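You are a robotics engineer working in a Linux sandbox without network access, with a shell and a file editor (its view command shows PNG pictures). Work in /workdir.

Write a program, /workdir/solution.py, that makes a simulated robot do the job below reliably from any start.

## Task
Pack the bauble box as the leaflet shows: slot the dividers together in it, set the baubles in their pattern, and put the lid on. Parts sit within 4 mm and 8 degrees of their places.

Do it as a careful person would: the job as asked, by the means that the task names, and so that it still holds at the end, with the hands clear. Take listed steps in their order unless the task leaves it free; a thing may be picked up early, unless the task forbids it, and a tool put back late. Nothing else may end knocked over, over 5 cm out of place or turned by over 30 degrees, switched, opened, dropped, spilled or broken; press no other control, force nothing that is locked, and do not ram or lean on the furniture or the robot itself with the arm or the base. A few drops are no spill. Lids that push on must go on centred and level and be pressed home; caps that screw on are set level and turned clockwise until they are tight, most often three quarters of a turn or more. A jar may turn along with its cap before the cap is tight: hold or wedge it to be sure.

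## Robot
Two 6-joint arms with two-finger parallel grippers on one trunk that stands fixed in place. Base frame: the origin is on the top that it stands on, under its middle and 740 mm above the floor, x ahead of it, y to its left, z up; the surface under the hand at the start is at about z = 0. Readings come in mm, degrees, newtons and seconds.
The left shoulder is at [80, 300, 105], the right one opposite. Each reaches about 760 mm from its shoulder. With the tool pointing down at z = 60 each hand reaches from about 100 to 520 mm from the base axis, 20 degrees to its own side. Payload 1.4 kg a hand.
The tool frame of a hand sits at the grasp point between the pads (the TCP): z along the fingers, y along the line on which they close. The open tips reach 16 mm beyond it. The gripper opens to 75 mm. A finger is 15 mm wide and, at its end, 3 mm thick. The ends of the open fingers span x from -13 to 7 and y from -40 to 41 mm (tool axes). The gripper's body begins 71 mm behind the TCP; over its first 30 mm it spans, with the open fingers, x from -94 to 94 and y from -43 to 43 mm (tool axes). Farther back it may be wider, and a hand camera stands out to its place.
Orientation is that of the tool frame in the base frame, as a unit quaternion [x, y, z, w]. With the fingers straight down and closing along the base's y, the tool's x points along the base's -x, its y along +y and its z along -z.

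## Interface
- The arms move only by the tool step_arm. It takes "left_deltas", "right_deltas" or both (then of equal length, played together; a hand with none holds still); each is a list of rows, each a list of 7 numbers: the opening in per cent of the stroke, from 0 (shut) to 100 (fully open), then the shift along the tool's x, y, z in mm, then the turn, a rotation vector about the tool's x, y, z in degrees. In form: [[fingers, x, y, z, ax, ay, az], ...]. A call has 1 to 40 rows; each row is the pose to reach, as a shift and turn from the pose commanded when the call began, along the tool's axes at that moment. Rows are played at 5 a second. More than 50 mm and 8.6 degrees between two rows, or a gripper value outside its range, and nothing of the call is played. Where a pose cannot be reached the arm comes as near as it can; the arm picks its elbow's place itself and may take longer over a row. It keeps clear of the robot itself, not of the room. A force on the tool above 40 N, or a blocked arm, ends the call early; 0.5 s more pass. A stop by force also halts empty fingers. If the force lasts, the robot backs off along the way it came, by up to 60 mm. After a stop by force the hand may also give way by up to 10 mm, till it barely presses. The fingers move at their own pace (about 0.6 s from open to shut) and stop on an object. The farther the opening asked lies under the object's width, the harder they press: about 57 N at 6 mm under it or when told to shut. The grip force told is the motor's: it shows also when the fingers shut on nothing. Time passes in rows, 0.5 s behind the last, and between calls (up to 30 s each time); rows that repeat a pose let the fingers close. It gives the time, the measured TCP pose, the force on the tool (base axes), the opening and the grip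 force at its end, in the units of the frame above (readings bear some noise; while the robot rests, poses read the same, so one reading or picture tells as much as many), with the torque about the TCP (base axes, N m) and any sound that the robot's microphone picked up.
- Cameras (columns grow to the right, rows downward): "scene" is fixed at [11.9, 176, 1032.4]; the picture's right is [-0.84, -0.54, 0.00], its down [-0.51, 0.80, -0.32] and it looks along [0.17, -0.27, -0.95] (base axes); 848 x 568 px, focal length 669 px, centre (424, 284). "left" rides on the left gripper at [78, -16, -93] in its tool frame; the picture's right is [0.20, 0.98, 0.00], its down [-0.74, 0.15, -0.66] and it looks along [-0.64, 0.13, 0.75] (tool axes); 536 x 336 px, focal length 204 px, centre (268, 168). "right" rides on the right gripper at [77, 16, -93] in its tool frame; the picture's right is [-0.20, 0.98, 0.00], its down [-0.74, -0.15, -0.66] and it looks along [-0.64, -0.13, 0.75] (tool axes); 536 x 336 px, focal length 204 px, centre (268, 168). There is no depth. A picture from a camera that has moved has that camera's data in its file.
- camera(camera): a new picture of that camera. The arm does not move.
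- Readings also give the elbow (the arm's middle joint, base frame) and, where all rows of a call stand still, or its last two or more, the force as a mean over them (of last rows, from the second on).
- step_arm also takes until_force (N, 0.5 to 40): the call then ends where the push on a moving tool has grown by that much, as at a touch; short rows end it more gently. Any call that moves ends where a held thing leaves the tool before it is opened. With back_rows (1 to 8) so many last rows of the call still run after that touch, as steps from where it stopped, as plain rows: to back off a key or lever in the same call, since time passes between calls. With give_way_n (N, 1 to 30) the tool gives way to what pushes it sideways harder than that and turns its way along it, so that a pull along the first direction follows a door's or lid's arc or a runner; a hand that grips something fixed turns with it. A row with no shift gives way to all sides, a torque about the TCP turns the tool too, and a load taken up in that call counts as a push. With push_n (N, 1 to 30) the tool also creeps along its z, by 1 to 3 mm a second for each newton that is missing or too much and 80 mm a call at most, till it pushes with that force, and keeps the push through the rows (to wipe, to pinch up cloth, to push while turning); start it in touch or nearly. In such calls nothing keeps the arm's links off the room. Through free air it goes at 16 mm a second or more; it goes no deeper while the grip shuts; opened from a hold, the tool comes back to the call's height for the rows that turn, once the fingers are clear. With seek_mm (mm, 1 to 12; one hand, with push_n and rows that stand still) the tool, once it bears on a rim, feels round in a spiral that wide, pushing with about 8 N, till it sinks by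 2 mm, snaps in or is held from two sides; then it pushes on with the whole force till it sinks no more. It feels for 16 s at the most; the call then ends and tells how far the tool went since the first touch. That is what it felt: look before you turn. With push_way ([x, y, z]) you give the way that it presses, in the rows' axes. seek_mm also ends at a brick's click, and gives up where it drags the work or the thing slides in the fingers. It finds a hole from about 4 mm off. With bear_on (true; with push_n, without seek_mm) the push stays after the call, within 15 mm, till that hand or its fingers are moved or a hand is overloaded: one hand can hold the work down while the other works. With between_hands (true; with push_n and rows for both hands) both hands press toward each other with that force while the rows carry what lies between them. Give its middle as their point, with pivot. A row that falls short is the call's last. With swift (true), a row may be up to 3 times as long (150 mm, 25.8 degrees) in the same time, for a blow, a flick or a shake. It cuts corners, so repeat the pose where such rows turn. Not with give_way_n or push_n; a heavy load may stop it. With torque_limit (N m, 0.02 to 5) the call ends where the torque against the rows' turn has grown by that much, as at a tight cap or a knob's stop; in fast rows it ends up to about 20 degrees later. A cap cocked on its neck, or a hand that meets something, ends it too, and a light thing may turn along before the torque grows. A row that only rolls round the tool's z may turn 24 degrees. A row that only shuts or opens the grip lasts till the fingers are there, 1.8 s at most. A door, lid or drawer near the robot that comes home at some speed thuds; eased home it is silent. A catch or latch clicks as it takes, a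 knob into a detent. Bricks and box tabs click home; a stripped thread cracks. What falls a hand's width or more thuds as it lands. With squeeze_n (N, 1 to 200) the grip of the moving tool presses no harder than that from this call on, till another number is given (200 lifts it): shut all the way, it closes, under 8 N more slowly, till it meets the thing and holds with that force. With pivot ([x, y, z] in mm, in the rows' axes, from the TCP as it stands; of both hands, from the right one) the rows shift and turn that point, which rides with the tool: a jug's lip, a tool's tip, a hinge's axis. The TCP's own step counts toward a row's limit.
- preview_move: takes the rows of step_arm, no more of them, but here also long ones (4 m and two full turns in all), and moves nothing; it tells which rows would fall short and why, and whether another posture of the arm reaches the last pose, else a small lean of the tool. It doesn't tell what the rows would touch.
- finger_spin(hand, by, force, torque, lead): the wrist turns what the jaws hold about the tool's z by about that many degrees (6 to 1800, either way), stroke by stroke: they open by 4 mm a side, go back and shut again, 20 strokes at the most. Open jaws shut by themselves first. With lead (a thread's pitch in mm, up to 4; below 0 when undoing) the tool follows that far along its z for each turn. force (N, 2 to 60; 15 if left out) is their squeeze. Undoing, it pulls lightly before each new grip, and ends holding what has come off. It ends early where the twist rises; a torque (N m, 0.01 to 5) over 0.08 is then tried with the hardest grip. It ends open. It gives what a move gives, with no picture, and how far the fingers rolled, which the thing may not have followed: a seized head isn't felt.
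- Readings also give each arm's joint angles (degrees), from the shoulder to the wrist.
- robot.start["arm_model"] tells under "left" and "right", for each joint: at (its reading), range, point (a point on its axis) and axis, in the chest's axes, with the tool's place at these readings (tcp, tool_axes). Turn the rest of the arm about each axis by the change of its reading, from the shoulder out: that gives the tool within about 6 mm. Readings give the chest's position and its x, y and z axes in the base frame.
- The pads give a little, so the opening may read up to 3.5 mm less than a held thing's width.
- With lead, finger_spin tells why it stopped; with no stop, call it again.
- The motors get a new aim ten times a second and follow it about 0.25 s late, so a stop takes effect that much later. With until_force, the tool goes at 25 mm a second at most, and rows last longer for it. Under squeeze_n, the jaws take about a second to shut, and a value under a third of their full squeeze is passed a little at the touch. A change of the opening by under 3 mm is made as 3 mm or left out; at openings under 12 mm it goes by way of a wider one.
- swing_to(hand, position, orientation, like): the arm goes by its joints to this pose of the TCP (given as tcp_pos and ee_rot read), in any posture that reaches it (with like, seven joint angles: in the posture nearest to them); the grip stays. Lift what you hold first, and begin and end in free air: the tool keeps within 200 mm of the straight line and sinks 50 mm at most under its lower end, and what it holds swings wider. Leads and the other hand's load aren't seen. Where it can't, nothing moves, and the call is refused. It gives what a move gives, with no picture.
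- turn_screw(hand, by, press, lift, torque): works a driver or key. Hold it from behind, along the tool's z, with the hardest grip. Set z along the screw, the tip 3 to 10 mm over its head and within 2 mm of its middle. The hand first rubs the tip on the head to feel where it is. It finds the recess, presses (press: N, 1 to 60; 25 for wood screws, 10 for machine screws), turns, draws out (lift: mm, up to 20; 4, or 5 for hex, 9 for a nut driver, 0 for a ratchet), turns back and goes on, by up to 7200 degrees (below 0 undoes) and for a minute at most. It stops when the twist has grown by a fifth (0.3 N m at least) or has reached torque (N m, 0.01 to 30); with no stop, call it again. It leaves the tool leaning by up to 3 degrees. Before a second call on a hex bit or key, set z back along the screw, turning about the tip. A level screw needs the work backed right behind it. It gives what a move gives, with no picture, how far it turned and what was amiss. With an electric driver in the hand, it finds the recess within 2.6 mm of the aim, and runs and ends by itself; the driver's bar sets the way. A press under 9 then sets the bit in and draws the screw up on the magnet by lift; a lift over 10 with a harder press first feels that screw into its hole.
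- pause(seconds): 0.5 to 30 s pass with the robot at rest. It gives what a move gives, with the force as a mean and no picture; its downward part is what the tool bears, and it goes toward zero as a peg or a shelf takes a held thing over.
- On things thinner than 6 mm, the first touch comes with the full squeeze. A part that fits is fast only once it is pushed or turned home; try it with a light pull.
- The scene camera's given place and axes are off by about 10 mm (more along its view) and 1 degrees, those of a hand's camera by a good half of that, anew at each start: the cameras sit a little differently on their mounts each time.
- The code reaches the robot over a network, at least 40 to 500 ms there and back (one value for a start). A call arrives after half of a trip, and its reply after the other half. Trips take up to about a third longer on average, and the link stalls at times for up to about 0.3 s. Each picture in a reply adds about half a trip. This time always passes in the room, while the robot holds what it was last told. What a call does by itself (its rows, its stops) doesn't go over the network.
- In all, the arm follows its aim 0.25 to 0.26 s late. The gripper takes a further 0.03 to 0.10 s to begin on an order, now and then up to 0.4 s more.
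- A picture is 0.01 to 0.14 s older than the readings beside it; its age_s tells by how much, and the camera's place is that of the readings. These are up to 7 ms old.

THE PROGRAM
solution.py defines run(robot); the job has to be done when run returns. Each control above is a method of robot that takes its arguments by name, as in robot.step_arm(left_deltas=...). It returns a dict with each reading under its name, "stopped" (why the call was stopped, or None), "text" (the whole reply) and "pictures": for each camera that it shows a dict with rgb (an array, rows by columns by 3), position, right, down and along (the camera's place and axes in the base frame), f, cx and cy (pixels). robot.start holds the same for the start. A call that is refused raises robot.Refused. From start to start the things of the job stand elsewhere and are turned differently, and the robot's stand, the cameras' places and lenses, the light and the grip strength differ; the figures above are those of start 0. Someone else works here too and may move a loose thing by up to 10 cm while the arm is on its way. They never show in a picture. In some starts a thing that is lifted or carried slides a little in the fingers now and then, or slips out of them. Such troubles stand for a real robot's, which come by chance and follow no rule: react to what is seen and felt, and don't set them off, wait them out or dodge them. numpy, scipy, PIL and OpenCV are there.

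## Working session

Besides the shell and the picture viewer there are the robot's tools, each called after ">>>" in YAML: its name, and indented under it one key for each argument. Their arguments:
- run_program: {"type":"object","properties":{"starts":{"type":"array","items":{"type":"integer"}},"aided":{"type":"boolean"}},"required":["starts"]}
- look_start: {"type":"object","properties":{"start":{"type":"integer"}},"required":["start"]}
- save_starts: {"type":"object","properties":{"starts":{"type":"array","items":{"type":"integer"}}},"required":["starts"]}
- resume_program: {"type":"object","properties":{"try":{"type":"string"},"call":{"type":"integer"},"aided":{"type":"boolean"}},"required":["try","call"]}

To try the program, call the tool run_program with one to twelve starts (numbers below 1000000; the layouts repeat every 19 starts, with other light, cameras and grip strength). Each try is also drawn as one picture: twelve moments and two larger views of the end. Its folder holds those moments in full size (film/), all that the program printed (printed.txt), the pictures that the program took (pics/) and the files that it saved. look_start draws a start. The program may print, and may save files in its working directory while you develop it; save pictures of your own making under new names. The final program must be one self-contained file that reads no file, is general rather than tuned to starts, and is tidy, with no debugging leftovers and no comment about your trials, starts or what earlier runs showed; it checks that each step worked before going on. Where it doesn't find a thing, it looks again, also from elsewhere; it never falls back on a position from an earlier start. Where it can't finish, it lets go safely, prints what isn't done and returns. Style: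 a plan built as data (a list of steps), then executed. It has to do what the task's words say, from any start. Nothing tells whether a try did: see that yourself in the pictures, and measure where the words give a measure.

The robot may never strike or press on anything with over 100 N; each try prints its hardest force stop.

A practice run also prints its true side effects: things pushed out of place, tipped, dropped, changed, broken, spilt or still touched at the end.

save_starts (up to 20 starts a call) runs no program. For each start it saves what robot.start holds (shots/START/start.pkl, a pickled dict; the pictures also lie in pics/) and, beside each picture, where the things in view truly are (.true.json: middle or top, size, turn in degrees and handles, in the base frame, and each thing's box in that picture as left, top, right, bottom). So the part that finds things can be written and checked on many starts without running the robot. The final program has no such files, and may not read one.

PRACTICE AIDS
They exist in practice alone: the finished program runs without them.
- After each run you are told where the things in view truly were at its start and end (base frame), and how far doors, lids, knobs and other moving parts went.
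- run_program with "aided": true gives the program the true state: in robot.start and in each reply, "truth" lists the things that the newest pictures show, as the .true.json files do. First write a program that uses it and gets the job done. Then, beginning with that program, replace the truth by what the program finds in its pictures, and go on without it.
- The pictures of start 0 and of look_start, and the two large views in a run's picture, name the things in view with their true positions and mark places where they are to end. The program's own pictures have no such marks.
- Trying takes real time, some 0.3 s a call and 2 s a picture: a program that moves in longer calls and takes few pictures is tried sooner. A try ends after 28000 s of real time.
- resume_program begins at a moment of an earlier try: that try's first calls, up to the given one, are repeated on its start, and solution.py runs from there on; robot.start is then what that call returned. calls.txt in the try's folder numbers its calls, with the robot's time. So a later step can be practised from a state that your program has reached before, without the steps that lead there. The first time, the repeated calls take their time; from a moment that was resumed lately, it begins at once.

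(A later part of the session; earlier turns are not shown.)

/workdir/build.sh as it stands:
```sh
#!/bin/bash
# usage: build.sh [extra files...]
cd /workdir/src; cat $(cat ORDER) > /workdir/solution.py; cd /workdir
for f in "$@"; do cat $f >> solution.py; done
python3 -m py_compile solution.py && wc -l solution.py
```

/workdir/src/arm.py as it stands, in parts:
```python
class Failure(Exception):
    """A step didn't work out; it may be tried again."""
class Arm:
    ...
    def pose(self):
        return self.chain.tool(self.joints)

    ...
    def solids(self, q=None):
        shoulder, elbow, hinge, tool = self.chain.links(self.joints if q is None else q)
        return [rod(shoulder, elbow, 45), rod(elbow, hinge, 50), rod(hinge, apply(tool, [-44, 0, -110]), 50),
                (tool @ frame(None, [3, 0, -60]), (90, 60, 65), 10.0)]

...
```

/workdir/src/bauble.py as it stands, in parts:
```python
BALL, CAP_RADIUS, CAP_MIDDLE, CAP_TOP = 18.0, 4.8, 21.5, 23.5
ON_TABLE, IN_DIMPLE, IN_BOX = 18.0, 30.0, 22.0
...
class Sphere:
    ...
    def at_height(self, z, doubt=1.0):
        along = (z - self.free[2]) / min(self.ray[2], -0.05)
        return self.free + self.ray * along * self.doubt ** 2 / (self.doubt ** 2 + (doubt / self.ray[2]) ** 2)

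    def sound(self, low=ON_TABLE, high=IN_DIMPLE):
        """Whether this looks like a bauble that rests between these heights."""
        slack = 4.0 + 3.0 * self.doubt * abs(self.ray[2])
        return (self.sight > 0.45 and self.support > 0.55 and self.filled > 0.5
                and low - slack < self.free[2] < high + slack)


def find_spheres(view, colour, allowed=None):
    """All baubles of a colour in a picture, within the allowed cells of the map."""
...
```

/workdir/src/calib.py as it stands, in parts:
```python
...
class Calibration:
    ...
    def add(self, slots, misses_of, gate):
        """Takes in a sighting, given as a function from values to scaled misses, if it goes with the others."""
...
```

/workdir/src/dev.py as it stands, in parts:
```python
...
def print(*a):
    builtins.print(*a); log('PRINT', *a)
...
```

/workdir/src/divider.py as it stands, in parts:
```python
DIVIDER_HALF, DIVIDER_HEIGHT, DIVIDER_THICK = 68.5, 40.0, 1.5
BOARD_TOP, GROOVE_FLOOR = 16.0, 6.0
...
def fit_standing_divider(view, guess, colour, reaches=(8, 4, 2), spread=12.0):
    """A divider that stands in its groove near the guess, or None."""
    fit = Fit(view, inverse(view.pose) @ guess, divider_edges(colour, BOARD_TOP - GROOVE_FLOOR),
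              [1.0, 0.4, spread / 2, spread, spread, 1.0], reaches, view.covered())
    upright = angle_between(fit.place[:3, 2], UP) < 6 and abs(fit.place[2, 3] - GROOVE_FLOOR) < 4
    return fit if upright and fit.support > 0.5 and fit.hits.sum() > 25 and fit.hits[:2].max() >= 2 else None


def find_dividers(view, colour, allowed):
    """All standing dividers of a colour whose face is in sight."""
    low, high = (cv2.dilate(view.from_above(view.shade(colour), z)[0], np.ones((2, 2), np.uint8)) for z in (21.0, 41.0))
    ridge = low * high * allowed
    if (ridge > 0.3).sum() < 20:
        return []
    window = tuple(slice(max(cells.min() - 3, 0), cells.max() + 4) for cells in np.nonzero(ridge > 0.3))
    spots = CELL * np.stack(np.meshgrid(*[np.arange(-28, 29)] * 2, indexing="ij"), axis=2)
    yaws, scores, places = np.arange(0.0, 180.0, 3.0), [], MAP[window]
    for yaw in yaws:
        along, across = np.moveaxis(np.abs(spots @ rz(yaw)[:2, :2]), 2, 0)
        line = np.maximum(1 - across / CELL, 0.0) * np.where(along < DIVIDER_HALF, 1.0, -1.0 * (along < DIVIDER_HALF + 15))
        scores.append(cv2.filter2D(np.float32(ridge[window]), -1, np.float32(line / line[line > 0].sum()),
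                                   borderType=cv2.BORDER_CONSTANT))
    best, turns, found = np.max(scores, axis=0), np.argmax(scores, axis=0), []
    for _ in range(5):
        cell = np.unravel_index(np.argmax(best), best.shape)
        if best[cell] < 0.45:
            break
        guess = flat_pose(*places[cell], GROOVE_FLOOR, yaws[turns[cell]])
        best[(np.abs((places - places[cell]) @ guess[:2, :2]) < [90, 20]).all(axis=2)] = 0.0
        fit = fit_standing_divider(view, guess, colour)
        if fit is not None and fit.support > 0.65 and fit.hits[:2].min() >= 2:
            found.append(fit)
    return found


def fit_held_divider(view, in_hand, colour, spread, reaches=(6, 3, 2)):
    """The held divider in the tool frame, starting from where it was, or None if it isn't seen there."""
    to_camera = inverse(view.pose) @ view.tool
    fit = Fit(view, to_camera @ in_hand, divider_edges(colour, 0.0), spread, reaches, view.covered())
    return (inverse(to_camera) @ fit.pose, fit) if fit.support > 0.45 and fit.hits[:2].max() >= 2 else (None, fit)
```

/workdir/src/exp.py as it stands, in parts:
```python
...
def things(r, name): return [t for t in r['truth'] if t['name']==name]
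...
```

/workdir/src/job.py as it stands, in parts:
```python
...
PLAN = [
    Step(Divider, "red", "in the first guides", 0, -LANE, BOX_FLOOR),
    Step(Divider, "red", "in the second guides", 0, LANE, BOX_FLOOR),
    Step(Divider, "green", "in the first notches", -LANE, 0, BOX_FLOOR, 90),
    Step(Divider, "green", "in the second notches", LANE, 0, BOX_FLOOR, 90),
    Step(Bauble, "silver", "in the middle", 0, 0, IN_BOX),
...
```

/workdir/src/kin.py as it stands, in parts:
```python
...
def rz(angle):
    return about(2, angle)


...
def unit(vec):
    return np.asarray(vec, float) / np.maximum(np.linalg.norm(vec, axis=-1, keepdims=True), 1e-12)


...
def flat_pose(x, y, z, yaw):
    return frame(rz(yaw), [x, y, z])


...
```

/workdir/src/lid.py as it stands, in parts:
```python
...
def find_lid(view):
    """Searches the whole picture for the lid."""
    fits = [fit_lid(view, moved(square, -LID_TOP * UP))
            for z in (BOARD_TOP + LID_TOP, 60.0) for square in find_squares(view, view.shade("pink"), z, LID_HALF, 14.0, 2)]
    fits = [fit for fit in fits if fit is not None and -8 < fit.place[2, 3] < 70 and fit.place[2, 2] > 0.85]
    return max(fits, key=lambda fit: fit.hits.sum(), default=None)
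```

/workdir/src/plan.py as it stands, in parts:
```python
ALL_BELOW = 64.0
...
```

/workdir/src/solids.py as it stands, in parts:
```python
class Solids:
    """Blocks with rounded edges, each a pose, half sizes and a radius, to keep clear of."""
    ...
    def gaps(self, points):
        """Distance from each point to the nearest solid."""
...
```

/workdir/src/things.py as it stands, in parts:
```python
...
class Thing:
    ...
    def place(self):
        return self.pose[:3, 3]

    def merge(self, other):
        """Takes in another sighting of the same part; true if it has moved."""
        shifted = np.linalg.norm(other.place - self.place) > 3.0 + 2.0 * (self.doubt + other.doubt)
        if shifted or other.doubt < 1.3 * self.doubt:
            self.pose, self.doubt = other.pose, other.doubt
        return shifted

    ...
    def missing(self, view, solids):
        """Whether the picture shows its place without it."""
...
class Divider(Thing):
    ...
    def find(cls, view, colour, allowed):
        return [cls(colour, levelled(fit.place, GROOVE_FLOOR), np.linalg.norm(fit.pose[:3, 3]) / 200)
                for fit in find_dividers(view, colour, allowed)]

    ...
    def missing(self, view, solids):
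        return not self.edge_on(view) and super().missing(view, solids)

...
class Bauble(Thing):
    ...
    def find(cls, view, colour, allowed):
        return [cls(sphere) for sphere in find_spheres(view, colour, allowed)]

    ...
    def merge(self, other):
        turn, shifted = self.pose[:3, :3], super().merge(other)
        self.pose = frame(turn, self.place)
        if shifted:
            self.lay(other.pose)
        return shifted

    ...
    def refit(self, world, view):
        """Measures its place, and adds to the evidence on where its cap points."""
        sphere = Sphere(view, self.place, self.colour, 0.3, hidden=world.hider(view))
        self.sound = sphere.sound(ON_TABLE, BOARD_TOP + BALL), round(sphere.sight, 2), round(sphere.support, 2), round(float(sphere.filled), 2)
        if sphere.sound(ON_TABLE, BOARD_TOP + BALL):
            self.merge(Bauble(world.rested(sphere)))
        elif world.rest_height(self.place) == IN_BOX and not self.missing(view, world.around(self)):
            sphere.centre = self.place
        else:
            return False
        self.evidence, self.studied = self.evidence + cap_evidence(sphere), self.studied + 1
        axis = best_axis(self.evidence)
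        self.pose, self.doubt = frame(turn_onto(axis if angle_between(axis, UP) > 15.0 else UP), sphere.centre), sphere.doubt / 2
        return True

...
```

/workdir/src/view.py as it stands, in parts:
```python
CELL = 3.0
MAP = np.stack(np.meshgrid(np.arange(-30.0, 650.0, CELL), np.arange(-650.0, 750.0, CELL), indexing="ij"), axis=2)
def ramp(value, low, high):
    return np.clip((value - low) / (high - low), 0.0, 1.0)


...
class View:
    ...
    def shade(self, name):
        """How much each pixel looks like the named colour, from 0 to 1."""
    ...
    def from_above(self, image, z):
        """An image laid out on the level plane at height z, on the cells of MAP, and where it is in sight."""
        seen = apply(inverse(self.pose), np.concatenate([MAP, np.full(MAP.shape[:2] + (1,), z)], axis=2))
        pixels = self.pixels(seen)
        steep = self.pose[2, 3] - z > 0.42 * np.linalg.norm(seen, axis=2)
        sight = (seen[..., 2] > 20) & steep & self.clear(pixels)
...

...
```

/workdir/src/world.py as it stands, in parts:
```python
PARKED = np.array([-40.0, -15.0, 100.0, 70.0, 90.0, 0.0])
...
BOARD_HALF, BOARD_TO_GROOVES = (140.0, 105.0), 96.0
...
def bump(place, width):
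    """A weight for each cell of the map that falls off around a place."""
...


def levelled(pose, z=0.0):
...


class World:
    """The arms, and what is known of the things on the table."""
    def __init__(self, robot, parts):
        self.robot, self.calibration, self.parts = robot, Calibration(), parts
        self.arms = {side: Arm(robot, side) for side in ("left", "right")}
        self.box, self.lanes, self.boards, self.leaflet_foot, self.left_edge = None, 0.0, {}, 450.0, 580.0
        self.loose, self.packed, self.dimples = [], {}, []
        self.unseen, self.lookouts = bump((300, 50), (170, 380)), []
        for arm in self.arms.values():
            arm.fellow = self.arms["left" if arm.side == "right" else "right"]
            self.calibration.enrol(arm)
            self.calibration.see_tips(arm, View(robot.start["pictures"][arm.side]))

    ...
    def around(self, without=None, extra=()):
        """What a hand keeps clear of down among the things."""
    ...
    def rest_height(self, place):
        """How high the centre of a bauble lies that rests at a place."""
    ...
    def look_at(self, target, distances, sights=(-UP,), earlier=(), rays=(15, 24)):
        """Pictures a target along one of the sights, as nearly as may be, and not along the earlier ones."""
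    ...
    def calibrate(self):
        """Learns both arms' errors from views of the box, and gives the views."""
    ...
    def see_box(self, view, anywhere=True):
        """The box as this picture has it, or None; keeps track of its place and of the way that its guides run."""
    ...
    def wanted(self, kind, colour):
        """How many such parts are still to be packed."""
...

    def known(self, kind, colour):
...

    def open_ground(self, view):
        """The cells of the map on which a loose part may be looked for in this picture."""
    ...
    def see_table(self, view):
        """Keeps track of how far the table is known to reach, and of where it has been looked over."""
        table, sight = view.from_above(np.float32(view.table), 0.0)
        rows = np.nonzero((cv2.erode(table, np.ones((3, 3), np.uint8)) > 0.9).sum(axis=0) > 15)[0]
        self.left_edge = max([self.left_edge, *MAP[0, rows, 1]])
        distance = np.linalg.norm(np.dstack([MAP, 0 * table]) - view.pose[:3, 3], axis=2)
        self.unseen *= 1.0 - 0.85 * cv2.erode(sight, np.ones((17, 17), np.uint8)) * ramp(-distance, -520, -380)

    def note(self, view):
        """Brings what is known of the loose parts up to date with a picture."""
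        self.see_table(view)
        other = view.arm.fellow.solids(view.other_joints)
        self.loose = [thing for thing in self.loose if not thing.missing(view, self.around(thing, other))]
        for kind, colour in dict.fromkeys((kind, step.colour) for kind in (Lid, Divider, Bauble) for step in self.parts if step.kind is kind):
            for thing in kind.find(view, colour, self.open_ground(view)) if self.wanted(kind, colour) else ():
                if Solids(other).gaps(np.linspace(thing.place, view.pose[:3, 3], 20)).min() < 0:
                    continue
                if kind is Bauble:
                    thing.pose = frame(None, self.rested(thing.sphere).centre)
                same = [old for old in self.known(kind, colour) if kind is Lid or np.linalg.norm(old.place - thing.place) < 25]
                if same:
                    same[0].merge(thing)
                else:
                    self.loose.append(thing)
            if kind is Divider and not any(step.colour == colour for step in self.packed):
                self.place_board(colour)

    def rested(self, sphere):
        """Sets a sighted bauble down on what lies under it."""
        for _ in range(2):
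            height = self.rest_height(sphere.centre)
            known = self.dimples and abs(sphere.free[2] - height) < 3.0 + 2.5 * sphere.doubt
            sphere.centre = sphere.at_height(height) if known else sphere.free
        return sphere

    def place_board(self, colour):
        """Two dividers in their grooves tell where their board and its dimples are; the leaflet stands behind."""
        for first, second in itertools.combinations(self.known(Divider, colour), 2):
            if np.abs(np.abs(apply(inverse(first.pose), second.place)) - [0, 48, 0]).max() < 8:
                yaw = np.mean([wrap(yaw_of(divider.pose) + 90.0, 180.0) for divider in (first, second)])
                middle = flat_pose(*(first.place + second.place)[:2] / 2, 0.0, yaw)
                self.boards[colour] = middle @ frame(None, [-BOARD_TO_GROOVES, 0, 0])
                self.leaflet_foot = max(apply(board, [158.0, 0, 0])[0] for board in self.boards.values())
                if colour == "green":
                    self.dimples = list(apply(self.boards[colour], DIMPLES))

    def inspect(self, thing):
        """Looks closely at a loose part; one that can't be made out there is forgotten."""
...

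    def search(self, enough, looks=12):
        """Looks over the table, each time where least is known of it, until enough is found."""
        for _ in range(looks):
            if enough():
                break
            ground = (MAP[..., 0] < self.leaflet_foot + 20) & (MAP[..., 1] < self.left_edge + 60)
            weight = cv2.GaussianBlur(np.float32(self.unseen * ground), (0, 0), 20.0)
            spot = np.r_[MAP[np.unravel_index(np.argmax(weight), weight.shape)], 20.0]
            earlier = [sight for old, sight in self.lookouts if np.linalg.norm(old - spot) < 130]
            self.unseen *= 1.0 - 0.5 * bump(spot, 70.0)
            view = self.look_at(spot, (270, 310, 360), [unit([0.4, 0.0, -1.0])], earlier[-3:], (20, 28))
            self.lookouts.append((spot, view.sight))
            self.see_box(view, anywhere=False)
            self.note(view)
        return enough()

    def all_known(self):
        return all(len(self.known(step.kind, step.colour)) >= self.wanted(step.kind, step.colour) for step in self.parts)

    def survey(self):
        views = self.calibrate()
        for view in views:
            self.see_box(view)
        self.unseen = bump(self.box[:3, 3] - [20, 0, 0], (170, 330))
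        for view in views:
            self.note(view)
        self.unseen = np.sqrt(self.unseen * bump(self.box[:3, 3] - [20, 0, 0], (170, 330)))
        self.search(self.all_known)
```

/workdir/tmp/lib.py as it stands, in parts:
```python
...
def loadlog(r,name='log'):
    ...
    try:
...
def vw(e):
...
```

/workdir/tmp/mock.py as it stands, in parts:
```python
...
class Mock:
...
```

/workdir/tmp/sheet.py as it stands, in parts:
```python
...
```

View /workdir/tmp/s.png

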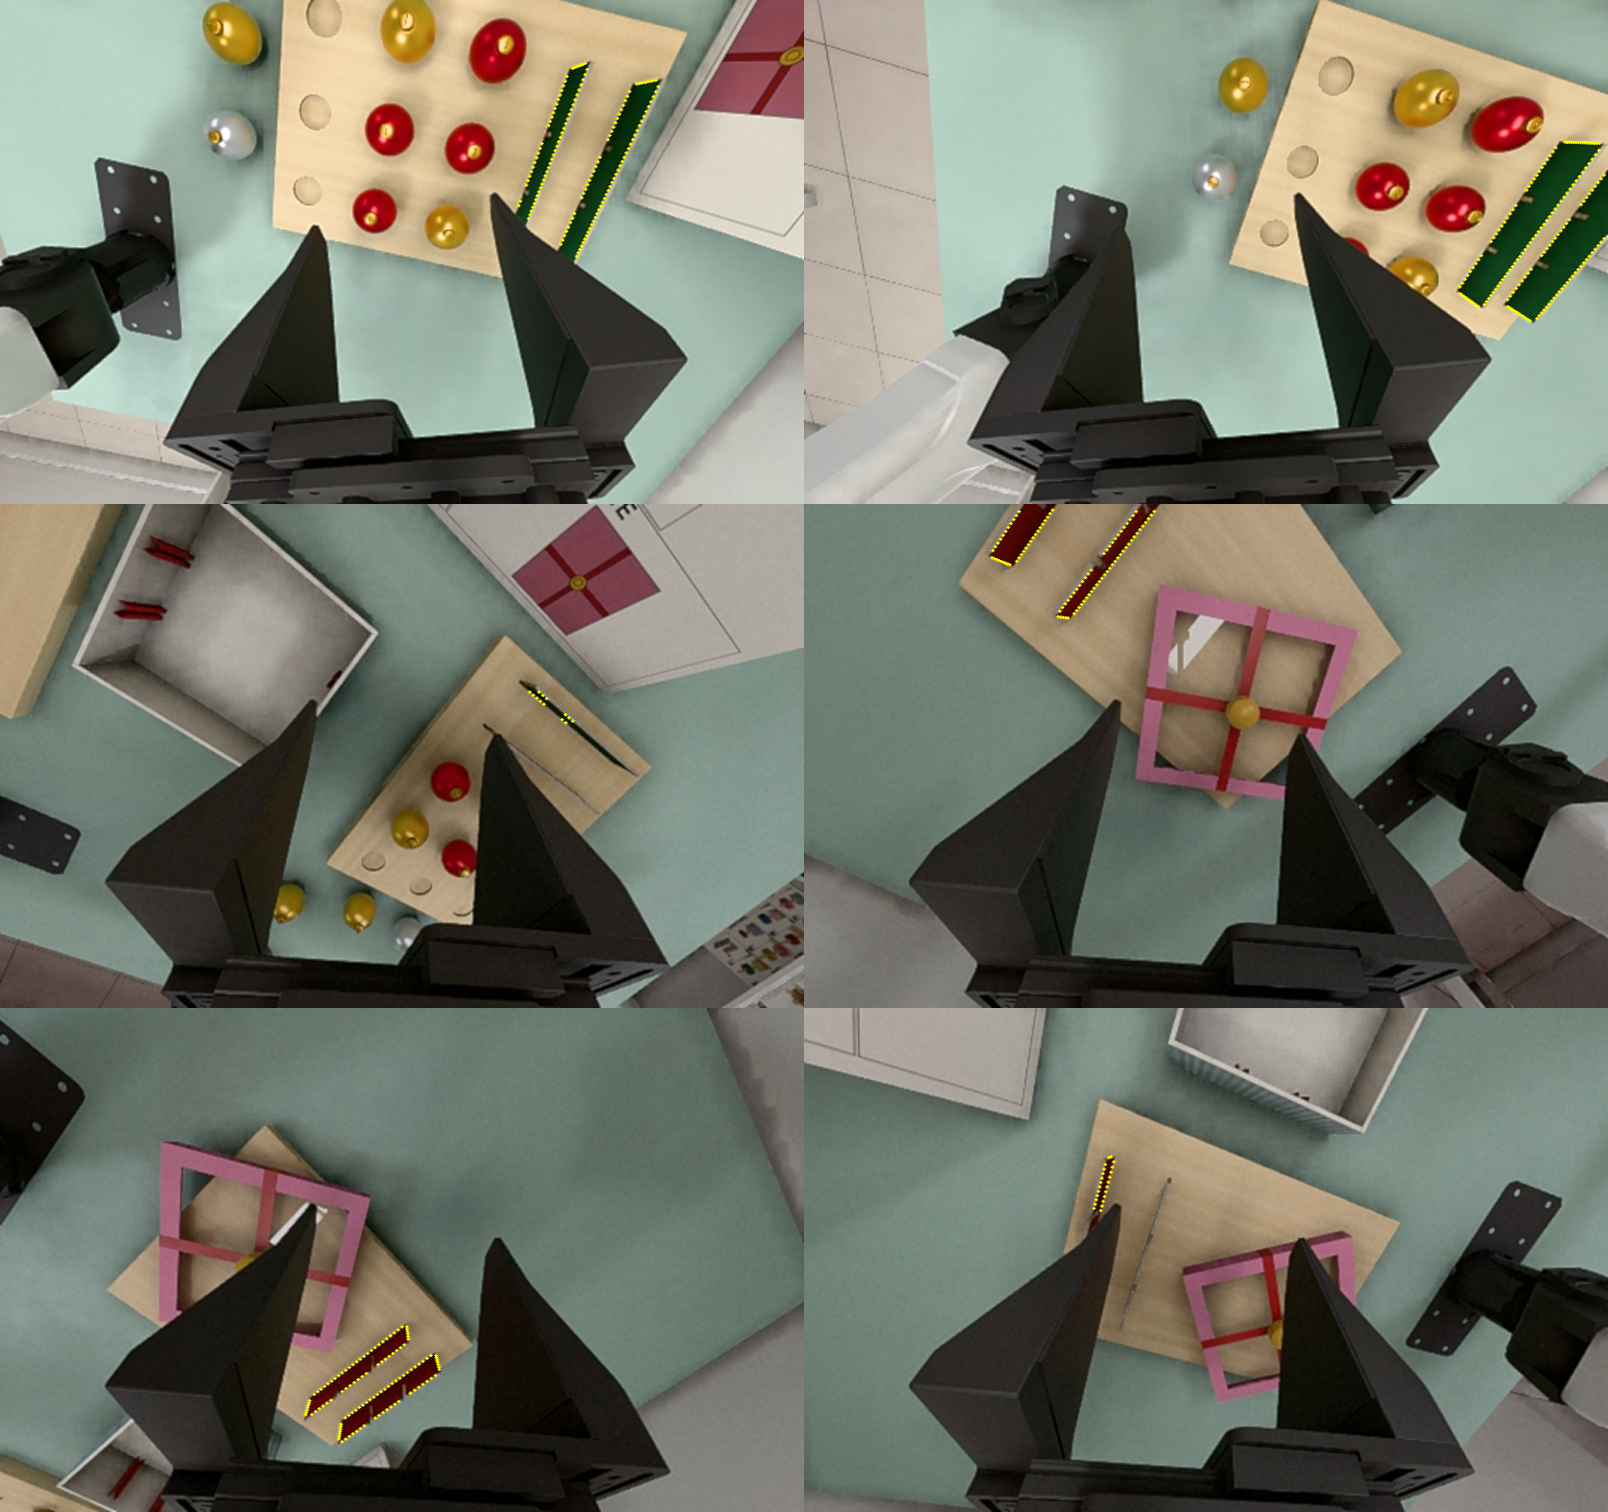

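```bash
cd /workdir && python3 - <<'EOF'
import re
p='src/divider.py'; s=open(p).read()
old=s[s.index('def find_dividers'):s.index('def fit_held_divider')]
new='''def find_dividers(view, colour, allowed):
    """All standing dividers of a colour that show most of a face, with at least one end."""
    (low, low_sight), (high, high_sight) = (view.from_above(view.shade(colour), z) for z in (21.0, 41.0))
    ridge = np.prod([cv2.dilate(part, np.ones((2, 2), np.uint8)) for part in (low, high)], axis=0) * allowed
    if (ridge > 0.3).sum() < 20:
        return []
    window = tuple(slice(max(cells.min() - 20, 0), cells.max() + 21) for cells in np.nonzero(ridge > 0.3))
    evidence = np.float32((ridge - 0.3) * low_sight * high_sight)[window]
    spots = CELL * np.stack(np.meshgrid(*[np.arange(-28, 29)] * 2, indexing="ij"), axis=2)
    yaws, scores, places = np.arange(0.0, 180.0, 3.0), [], MAP[window]
    for yaw in yaws:
        along, across = np.moveaxis(np.abs(spots @ rz(yaw)[:2, :2]), 2, 0)
        line = np.maximum(1 - across / CELL, 0.0) * ((along < DIVIDER_HALF) * 2.0 - (along < DIVIDER_HALF + 15))
        line = np.float32(line / line[line > 0].sum())
        scores.append(cv2.filter2D(evidence, -1, line, borderType=cv2.BORDER_CONSTANT))
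    best, turns, found = np.max(scores, axis=0), np.argmax(scores, axis=0), []
    for _ in range(5):
        cell = np.unravel_index(np.argmax(best), best.shape)
        if best[cell] < 0.25:
            break
        guess = flat_pose(*places[cell], GROOVE_FLOOR, yaws[turns[cell]])
        best[(np.abs((places - places[cell]) @ guess[:2, :2]) < [110, 20]).all(axis=2)] = 0.0
        fit = fit_standing_divider(view, guess, colour)
        if fit is not None and fit.support > 0.75 and fit.hits[:2].max() >= 4 and (fit.hits >= fit.looked / 3).all():
            found.append(fit)
    return found


'''
s=s.replace(old,new); open(p,'w').write(s)

p='src/world.py'; s=open(p).read()
old=s[s.index('    def note(self, view):'):s.index('    def place_board')]
new='''    def note(self, view):
        """Brings what is known of the loose parts up to date with a picture. Baubles wait till the boards are known."""
        other = view.arm.fellow.solids(view.other_joints)
        self.loose = [thing for thing in self.loose if not thing.missing(view, self.around(thing, other))]
        sorts = dict.fromkeys((step.kind, step.colour) for step in self.parts if step not in self.packed)
        for kind, colour in sorted(sorts, key=lambda sort: sort[0] is Bauble):
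            if kind is Bauble and len(self.boards) < 2:
                continue
            for thing in kind.find(self, view, colour):
                if Solids(other).gaps(np.linspace(thing.place, view.pose[:3, 3], 20)).min() > 0:
                    self.take_in(thing)
            if kind is Divider and not any(step.colour == colour for step in self.packed):
                self.place_board(colour)

    def take_in(self, thing):
        for old in self.known(type(thing), thing.colour):
            if isinstance(thing, Lid) or np.linalg.norm(old.place - thing.place) < 30.0:
                return old.merge(thing)
        self.loose.append(thing)

    def rested(self, sphere):
        """Sets a sighted bauble down on what lies under it; false if its outline speaks against every such place."""
        heights = np.array([IN_DIMPLE, IN_BOX, ON_TABLE, BOARD_TOP + BALL])
        heights = [z for z in heights if self.rest_height(sphere.at_height(z, 0.0)) == z and sphere.sound(z, z)]
        if heights:
            sphere.centre = sphere.at_height(min(heights, key=lambda z: abs(z - sphere.free[2])))
        return bool(heights)

'''
s=s.replace(old,new)
old=s[s.index('    def search(self'):]
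new='''    def search(self, enough, looks=12):
        """Looks over the table, each time where least is known of it, until enough is found."""
        for _ in range(looks):
            if enough():
                break
            ground = (MAP[..., 0] < self.leaflet_foot + 20) & (MAP[..., 1] < self.left_edge + 60)
            weight = cv2.GaussianBlur(np.float32(self.unseen * ground), (0, 0), 20.0)
            spot = np.r_[MAP[np.unravel_index(np.argmax(weight), weight.shape)], 20.0]
            earlier = [sight for old, sight in self.lookouts if np.linalg.norm(old - spot) < 130]
            self.unseen *= 1.0 - 0.5 * bump(spot, 70.0)
            view = self.look_at(spot, (270, 310, 360), [unit([0.4, 0.0, -1.0])], earlier[-3:], (20, 28))
            self.lookouts.append((spot, view.sight))
            self.see_box(view, anywhere=False)
            self.see_table(view)
            self.note(view)
        return enough()

    def all_known(self):
        return all(len(self.known(step.kind, step.colour)) >= self.wanted(step.kind, step.colour) for step in self.parts)

    def survey(self):
        """Finds the box, then the boards by their dividers, then the other parts."""
        views = self.calibrate()
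        self.unseen = bump(self.box[:3, 3] + [40, 0, 0], (170, 330))
        for view in views:
            self.see_box(view)
            self.see_table(view)
            self.note(view)
        self.unseen = np.sqrt(self.unseen * bump(self.box[:3, 3] + [40, 0, 0], (170, 330)))
        for colour in ("red", "green") * 3:
            if colour not in self.boards and self.search(lambda: self.known(Divider, colour)):
                if colour not in self.boards:
                    self.inspect(self.known(Divider, colour)[0])
        if len(self.boards) < 2:
            raise Failure("the dividers aren't to be found")
        for view in self.pictures:
            self.note(view)
        self.search(self.all_known, 6)
'''
s=s.replace(old,new)
open(p,'w').write(s)
EOF
grep -n "find(cls\|rested" src/*.py
```

```text
src/things.py:58:    def find(cls, view, colour, allowed):
src/things.py:133:    def find(cls, view, colour, allowed):
src/things.py:160:            self.merge(Bauble(world.rested(sphere)))
src/things.py:217:    def find(cls, view, colour, allowed):
src/world.py:204:    def rested(self, sphere):
```

```bash
cd /workdir && python3 - <<'EOF'
p='src/things.py'; s=open(p).read()
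s=s.replace('''    def find(cls, view, colour, allowed):
        return [cls(colour, levelled(fit.place, GROOVE_FLOOR), np.linalg.norm(fit.pose[:3, 3]) / 200)
                for fit in find_dividers(view, colour, allowed)]''','''    def find(cls, world, view, colour):
        return [cls(colour, levelled(fit.place, GROOVE_FLOOR), np.linalg.norm(fit.pose[:3, 3]) / 200)
                for fit in find_dividers(view, colour, world.open_ground(view))]''')
s=s.replace('''    def find(cls, view, colour, allowed):
        return [cls(sphere) for sphere in find_spheres(view, colour, allowed)]''','''    def find(cls, world, view, colour):
        return [cls(sphere) for sphere in find_spheres(view, colour, world.open_ground(view)) if world.rested(sphere)]''')
s=s.replace('''    def find(cls, view, colour, allowed):
        fit = find_lid(view)''','''    def find(cls, world, view, colour):
        fit = find_lid(view)''')
s=s.replace('''        if sphere.sound(ON_TABLE, BOARD_TOP + BALL):
            self.merge(Bauble(world.rested(sphere)))''','''        if world.rested(sphere):
            self.merge(Bauble(sphere))''')
open(p,'w').write(s)
p='src/world.py'; s=open(p).read()
s=s.replace('''        return bool(heights)
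''','''        return bool(heights) or (sphere.doubt < 2.0 and sphere.sound(ON_TABLE, ALL_BELOW))
''')
s=s.replace('''            if kind is Bauble and len(self.boards) < 2:
                continue
''','''            if kind is Bauble and len(self.boards) < 2:
                self.unread.append(view)
                break
''')
s=s.replace('''        for view in self.pictures:
            self.note(view)
''','''        while self.unread:
            self.note(self.unread.pop(0))
''')
s=s.replace("self.loose, self.packed, self.dimples = [], {}, []","self.loose, self.packed, self.dimples, self.unread = [], {}, [], []")
open(p,'w').write(s)
EOF
cd tmp; cat > replay.py <<'EOF'
"""World.note on logged views"""
from mock import *
def world_of(run,st):
    L=loadlog(run); W=World(Mock(st),PLAN); return L,W
def view_of(W,e):
    v=vw(e); v.arm=W.arms[e['cam']]; v.other_joints=PARKED; return v
def show(W,T):
    out=[]
    for t in W.loose:
        c=[x for x in T if t.NAME in x['name'] and 'box' not in x['name'] and (t.NAME=='lid' or t.colour in x['name'])]
        d=min([np.linalg.norm(x['centre'][:2]-t.place[:2]) for x in c]+[999])
        out.append(f"{t.colour[0]}{t.NAME[0]}:{d:.0f}" + (f"({t.place[0]:.0f},{t.place[1]:.0f},{t.place[2]:.0f})" if d>8 else ''))
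    return ' '.join(out)
if __name__=='__main__':
    L,W=world_of(int(sys.argv[1]),int(sys.argv[2])); W.box=L[12]['box']
    T=[t for e in L[:20] for t in e['truth']]
    for k in eval(sys.argv[3]):
        v=view_of(W,L[k]); W.see_table(v); W.note(v)
        while len(W.boards)==2 and W.unread: W.note(W.unread.pop(0))
        print(k,W.left_edge,list(W.boards),show(W,T))
EOF
python3 replay.py 11 8 "range(7,24)"; python3 replay.py 911 0 "range(7,24)"
```

```text
7 580.0 [] rd:3 pl:9(264,404,14)
8 748.0 ['red'] rd:3 pl:2 rd:2
9 748.0 ['red', 'green'] rd:3 pl:2 rd:2 gd:2 gd:2 sb:1 gb:2 gb:1 gb:1 rb:2 rb:1 rb:1 rb:1
10 748.0 ['red', 'green'] rd:3 pl:2 rd:2 gd:2 gd:2 sb:1 gb:2 gb:1 gb:2 rb:2 rb:1 rb:1 rb:2
11 748.0 ['red', 'green'] rd:3 pl:2 rd:2 gd:2 gd:2 sb:1 gb:2 gb:0 gb:2 rb:1 rb:1 rb:1 rb:2
12 748.0 ['red', 'green'] rd:1 pl:1 rd:1 gd:2 gd:2 sb:1 gb:2 gb:0 gb:2 rb:1 rb:1 rb:1 rb:2
13 748.0 ['red', 'green'] rd:1 pl:1 rd:1 gd:2 gd:2 sb:1 gb:2 gb:0 gb:2 rb:1 rb:1 rb:2 gb:4
14 748.0 ['red', 'green'] rd:1 pl:1 rd:1 gd:2 gd:2 sb:2 gb:2 gb:0 gb:2 rb:1 rb:1 rb:2 gb:2
15 748.0 ['red', 'green'] rd:1 pl:1 rd:1 gd:2 gd:2 sb:3 gb:2 gb:0 gb:2 rb:1 rb:1 rb:2 gb:2
16 748.0 ['red', 'green'] rd:1 pl:1 rd:1 gd:2 gd:2 sb:3 gb:2 gb:0 gb:2 rb:1 rb:1 rb:2 gb:2
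17 748.0 ['red', 'green'] rd:1 pl:1 rd:1 gd:2 gd:1 sb:1 gb:1 gb:0 gb:2 rb:1 rb:1 rb:2 gb:1 rb:1
18 748.0 ['red', 'green'] rd:1 pl:2 rd:1 gd:2 gd:1 sb:1 gb:1 gb:0 gb:2 rb:1 rb:1 rb:2 gb:1 rb:1
19 748.0 ['red', 'green'] rd:1 pl:2 rd:1 gd:2 gd:1 sb:1 gb:1 gb:0 gb:2 rb:1 rb:1 rb:2 gb:1 rb:1
20 748.0 ['red', 'green'] rd:4 pl:1 rd:1 gd:2 gd:1 sb:1 gb:1 gb:0 gb:2 rb:1 rb:1 rb:2 gb:1 rb:1
21 748.0 ['red', 'green'] rd:4 pl:1 rd:1 gd:2 gd:1 sb:1 gb:1 gb:0 gb:2 rb:1 rb:1 rb:2 gb:1 rb:1
22 748.0 ['red', 'green'] rd:4 pl:1 rd:1 gd:2 gd:1 sb:1 gb:1 gb:0 gb:2 rb:1 rb:1 rb:2 gb:1 rb:1
23 748.0 ['red', 'green'] rd:4 pl:2 rd:1 gd:2 gd:1 sb:1 gb:1 gb:0 gb:2 rb:1 rb:1 rb:2 gb:1 rb:1
7 580.0 [] 
8 580.0 [] pl:2
9 580.0 [] pl:2
10 580.0 [] pl:2
11 580.0 [] pl:2
12 580.0 [] pl:2 gd:0
13 580.0 [] pl:1 gd:0
14 580.0 ['green'] pl:1 gd:0 gd:4
15 589.0 ['green'] pl:1 gd:0 gd:4
16 589.0 ['green'] pl:1 gd:0 gd:4
17 589.0 ['green'] pl:1 gd:0 gd:4
18 589.0 ['green'] pl:1 gd:0 gd:4
19 589.0 ['green'] pl:1 gd:0 gd:4
20 589.0 ['green'] pl:1 gd:0 gd:4
21 589.0 ['green'] pl:1 gd:0 gd:4
22 589.0 ['green'] pl:1 gd:0 gd:4
23 589.0 ['green'] pl:1 gd:0 gd:4
```

```bash
cd /workdir/tmp && python3 sheet.py 911 "range(0,24)" 0.75 4
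```

```text
(no output)
```

View /workdir/tmp/s.png

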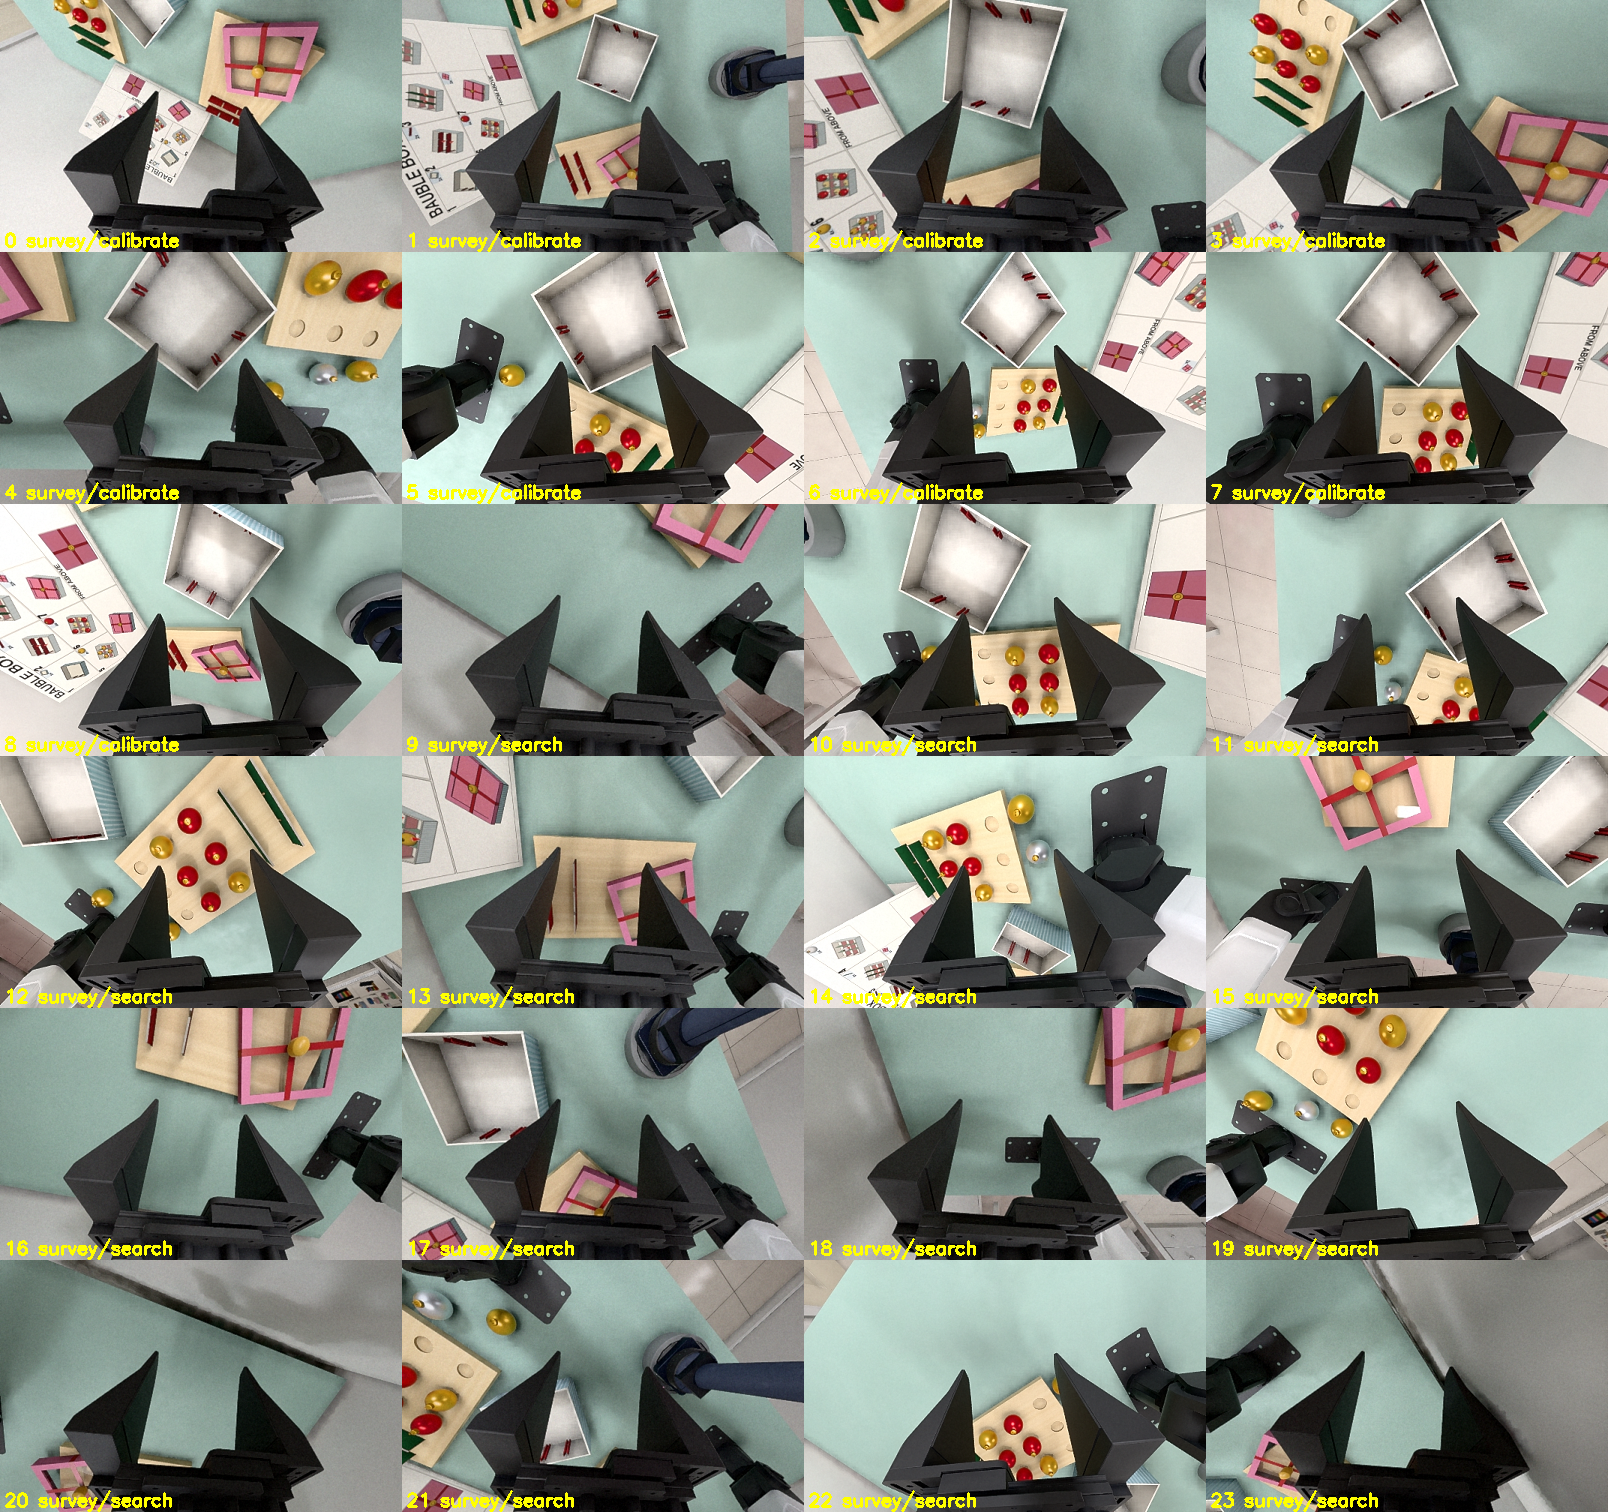

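```bash
cd /workdir && python3 - <<'EOF'
p='src/world.py'; s=open(p).read()
s=s.replace('''        self.unseen *= 1.0 - 0.85 * cv2.erode(sight, np.ones((17, 17), np.uint8)) * ramp(-distance, -520, -380)
''','''        self.unseen *= 1.0 - 0.85 * cv2.erode(sight, np.ones((17, 17), np.uint8)) * ramp(-distance, -520, -380)
        wood = view.from_above(view.shade("wood"), BOARD_TOP)[0]
        self.wood = np.maximum(self.wood, cv2.erode(wood, np.ones((3, 3), np.uint8)))
''')
s=s.replace('''        self.unseen, self.lookouts = bump((300, 50), (170, 380)), []''','''        self.unseen, self.wood, self.lookouts = bump((300, 50), (170, 380)), np.zeros(MAP.shape[:2]), []''')
s=s.replace('''            weight = cv2.GaussianBlur(np.float32(self.unseen * ground), (0, 0), 20.0)
''','''            weight = cv2.GaussianBlur(np.float32((self.unseen + 3.0 * self.wood) * ground), (0, 0), 20.0)
''')
s=s.replace('''            self.unseen *= 1.0 - 0.5 * bump(spot, 70.0)
''','''            self.unseen *= 1.0 - 0.5 * bump(spot, 70.0)
            self.wood *= 1.0 - 0.5 * bump(spot, 70.0)
''')
s=s.replace('''            self.see_box(view, anywhere=False)
            self.see_table(view)
            self.note(view)
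''','''            self.see_box(view, anywhere=False)
            self.see_table(view)
            self.note(view)
''')
old=s[s.index('''        for colour in ("red", "green") * 3:'''):s.index('''            raise Failure("the dividers aren't''')]
s=s.replace(old,'''        if not self.search(lambda: len(self.boards) == 2, 20):
''')
s=s.replace('''        for _ in range(looks):
            if enough():
                break
            ground =''','''        for _ in range(looks):
            if enough():
                break
            for board in self.boards.values():
                self.wood *= (np.abs((MAP - board[:2, 3]) @ board[:2, :2]) > np.add(BOARD_HALF, 25.0)).any(axis=2)
            ground =''')
open(p,'w').write(s)
EOF
./build.sh src/dev.py
```

```text
2152 solution.py
```

>>> run_program:
  starts: [8,0]
  aided: true

```text
start 8: the program ran to its end; ended at 1008 s after 528 calls; force stops 0; side effects: none; picture: runs/012_start8/film.png
truly, at the start (base frame, mm): bauble box middle [350.0, 145.0, 27.0], turned -93.0 degrees; red divider middle [407.0, 364.0, 26.0], turned -93.0 degrees; red divider middle [455.0, 361.0, 26.0], turned -93.0 degrees; green divider middle [412.0, -120.0, 26.0], turned -90.0 degrees; green divider middle [460.0, -120.0, 26.0], turned -90.0 degrees; silver bauble middle [164.0, -152.0, 21.0], turned -4.0 degrees; gold bauble middle [135.0, -7.0, 21.0], turned -165.0 degrees; gold bauble middle [166.0, -81.0, 21.0], turned -167.0 degrees; gold bauble middle [354.0, -184.0, 33.0], turned -90.0 degrees; gold bauble middle [292.0, -56.0, 33.0], turned -90.0 degrees; red bauble middle [292.0, -120.0, 33.0], turned -90.0 degrees; red bauble middle [354.0, -56.0, 33.0], turned -90.0 degrees; red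 bauble middle [292.0, -184.0, 33.0], turned -90.0 degrees; red bauble middle [354.0, -120.0, 33.0], turned -90.0 degrees; window lid middle [267.0, 396.0, 37.0], turned -150.0 degrees; parts board middle [335.0, 368.0, 8.0], turned -93.0 degrees
truly, at the end (base frame, mm): bauble box middle [329.0, 146.0, 27.0], turned -94.0 degrees; red divider middle [352.0, 145.0, 24.0], turned 86.0 degrees; red divider middle [306.0, 146.0, 24.0], turned 86.0 degrees; green divider middle [327.0, 123.0, 24.0], turned -1.0 degrees; green divider middle [330.0, 169.0, 24.0], turned -3.0 degrees; silver bauble middle [330.0, 145.0, 25.0], turned 44.0 degrees; gold bauble middle [283.0, 146.0, 23.0], turned -127.0 degrees; gold bauble middle [277.0, 148.0, 57.0], turned -13.0 degrees; gold bauble middle [354.0, -185.0, 33.0], turned -90.0 degrees; gold bauble middle [332.0, 192.0, 25.0], turned -54.0 degrees; red bauble middle [292.0, -121.0, 33.0], turned -90.0 degrees; red bauble middle [354.0, -57.0, 33.0], turned -90.0 degrees; red bauble middle [292.0, -185.0, 33.0], turned -90.0 degrees; red bauble middle [354.0, -121.0, 33.0], turned -90.0 degrees; window lid middle [267.0, 396.0, 37.0], turned -150.0 degrees; parts board middle [335.0, 368.0, 8.0], turned -93.0 degrees
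gold bauble at the second side: the gold bauble at the second side doesn't sit right
gold bauble at the second side: no hand can take the gold bauble to its place
gold bauble at the second side: the gold bauble at the second side doesn't go in
gold bauble at the second side: the gold bauble doesn't lie as it did
gold bauble at the second side: the gold bauble at the second side doesn't go in
gold bauble at the second side: the gold bauble at the second side doesn't go in
gold bauble at the second side: the gold bauble doesn't lie as it did
gold bauble at the second side: the gold bauble at the second side doesn't sit right
not done: ['gold bauble at the second side', 'gold bauble at the third side', 'gold bauble at the fourth side', 'red bauble in the first corner', 'red bauble in the second corner', 'red bauble in the third corner', 'red bauble in the fourth corner', 'pink lid on the box']
end t 1007.8 pics 103

start 0: the program ran to its end; ended at 71 s after 26 calls; force stops 0; side effects: none; picture: runs/012_start0/film.png
truly, at the start (base frame, mm): bauble box middle [242.0, -104.0, 27.0], turned 54.0 degrees; red divider middle [421.0, 176.0, 26.0], turned -87.0 degrees; red divider middle [469.0, 178.0, 26.0], turned -87.0 degrees; green divider middle [419.0, -330.0, 26.0], turned -91.0 degrees; green divider middle [467.0, -331.0, 26.0], turned -91.0 degrees; silver bauble middle [171.0, -332.0, 21.0], turned 88.0 degrees; gold bauble middle [131.0, -252.0, 21.0], turned -92.0 degrees; gold bauble middle [182.0, -399.0, 21.0], turned -113.0 degrees; gold bauble middle [360.0, -393.0, 33.0], turned -91.0 degrees; gold bauble middle [301.0, -264.0, 33.0], turned -91.0 degrees; red bauble middle [299.0, -328.0, 33.0], turned -91.0 degrees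; red bauble middle [363.0, -265.0, 33.0], turned -91.0 degrees; red bauble middle [298.0, -392.0, 33.0], turned -91.0 degrees; red bauble middle [361.0, -329.0, 33.0], turned -91.0 degrees; window lid middle [267.0, 188.0, 37.0], turned -67.0 degrees; parts board middle [347.0, -329.0, 8.0], turned -91.0 degrees
truly, at the end (base frame, mm): bauble box middle [242.0, -104.0, 27.0], turned 54.0 degrees; red divider middle [421.0, 176.0, 26.0], turned -87.0 degrees; red divider middle [469.0, 178.0, 26.0], turned -87.0 degrees; green divider middle [419.0, -330.0, 26.0], turned -91.0 degrees; green divider middle [467.0, -331.0, 26.0], turned -91.0 degrees; silver bauble middle [171.0, -332.0, 21.0], turned 88.0 degrees; gold bauble middle [131.0, -252.0, 21.0], turned -92.0 degrees; gold bauble middle [182.0, -399.0, 21.0], turned -113.0 degrees; gold bauble middle [360.0, -393.0, 33.0], turned -91.0 degrees; gold bauble middle [301.0, -264.0, 33.0], turned -91.0 degrees; red bauble middle [299.0, -328.0, 33.0], turned -91.0 degrees; red bauble middle [363.0, -265.0, 33.0], turned -91.0 degrees; red bauble middle [298.0, -392.0, 33.0], turned -91.0 degrees; red bauble middle [361.0, -329.0, 33.0], turned -91.0 degrees; window lid middle [267.0, 188.0, 37.0], turned -67.0 degrees; parts board middle [347.0, -329.0, 8.0], turned -91.0 degrees
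Traceback (most recent call last):
  File "solution.py", line 2150, in run
    try: _run(SPY)
         ~~~~^^^^^
  File "solution.py", line 2049, in run
    world.survey()
    ~~~~~~~~~~~~^^
  File "solution.py", line 2105, in g
    r = f(*a, **k); return r
  File "solution.py", line 1747, in survey
    self.search(self.all_known, 6)
    ~~~~~~~~~~~^^^^^^^^^^^^^^^^^^^
  File "solution.py", line 2105, in g
    r = f(*a, **k); return r
  File "solution.py", line 1724, in search
    view = self.look_at(spot, (270, 310, 360), [unit([0.4, 0.0, -1.0])], earlier[-3:], (20, 28))
  File "solution.py", line 1561, in look_at
    raise Failure("no camera can get a view of that place")
<run_path>.Failure: no camera can get a view of that place

end t 70.5 pics 11
```

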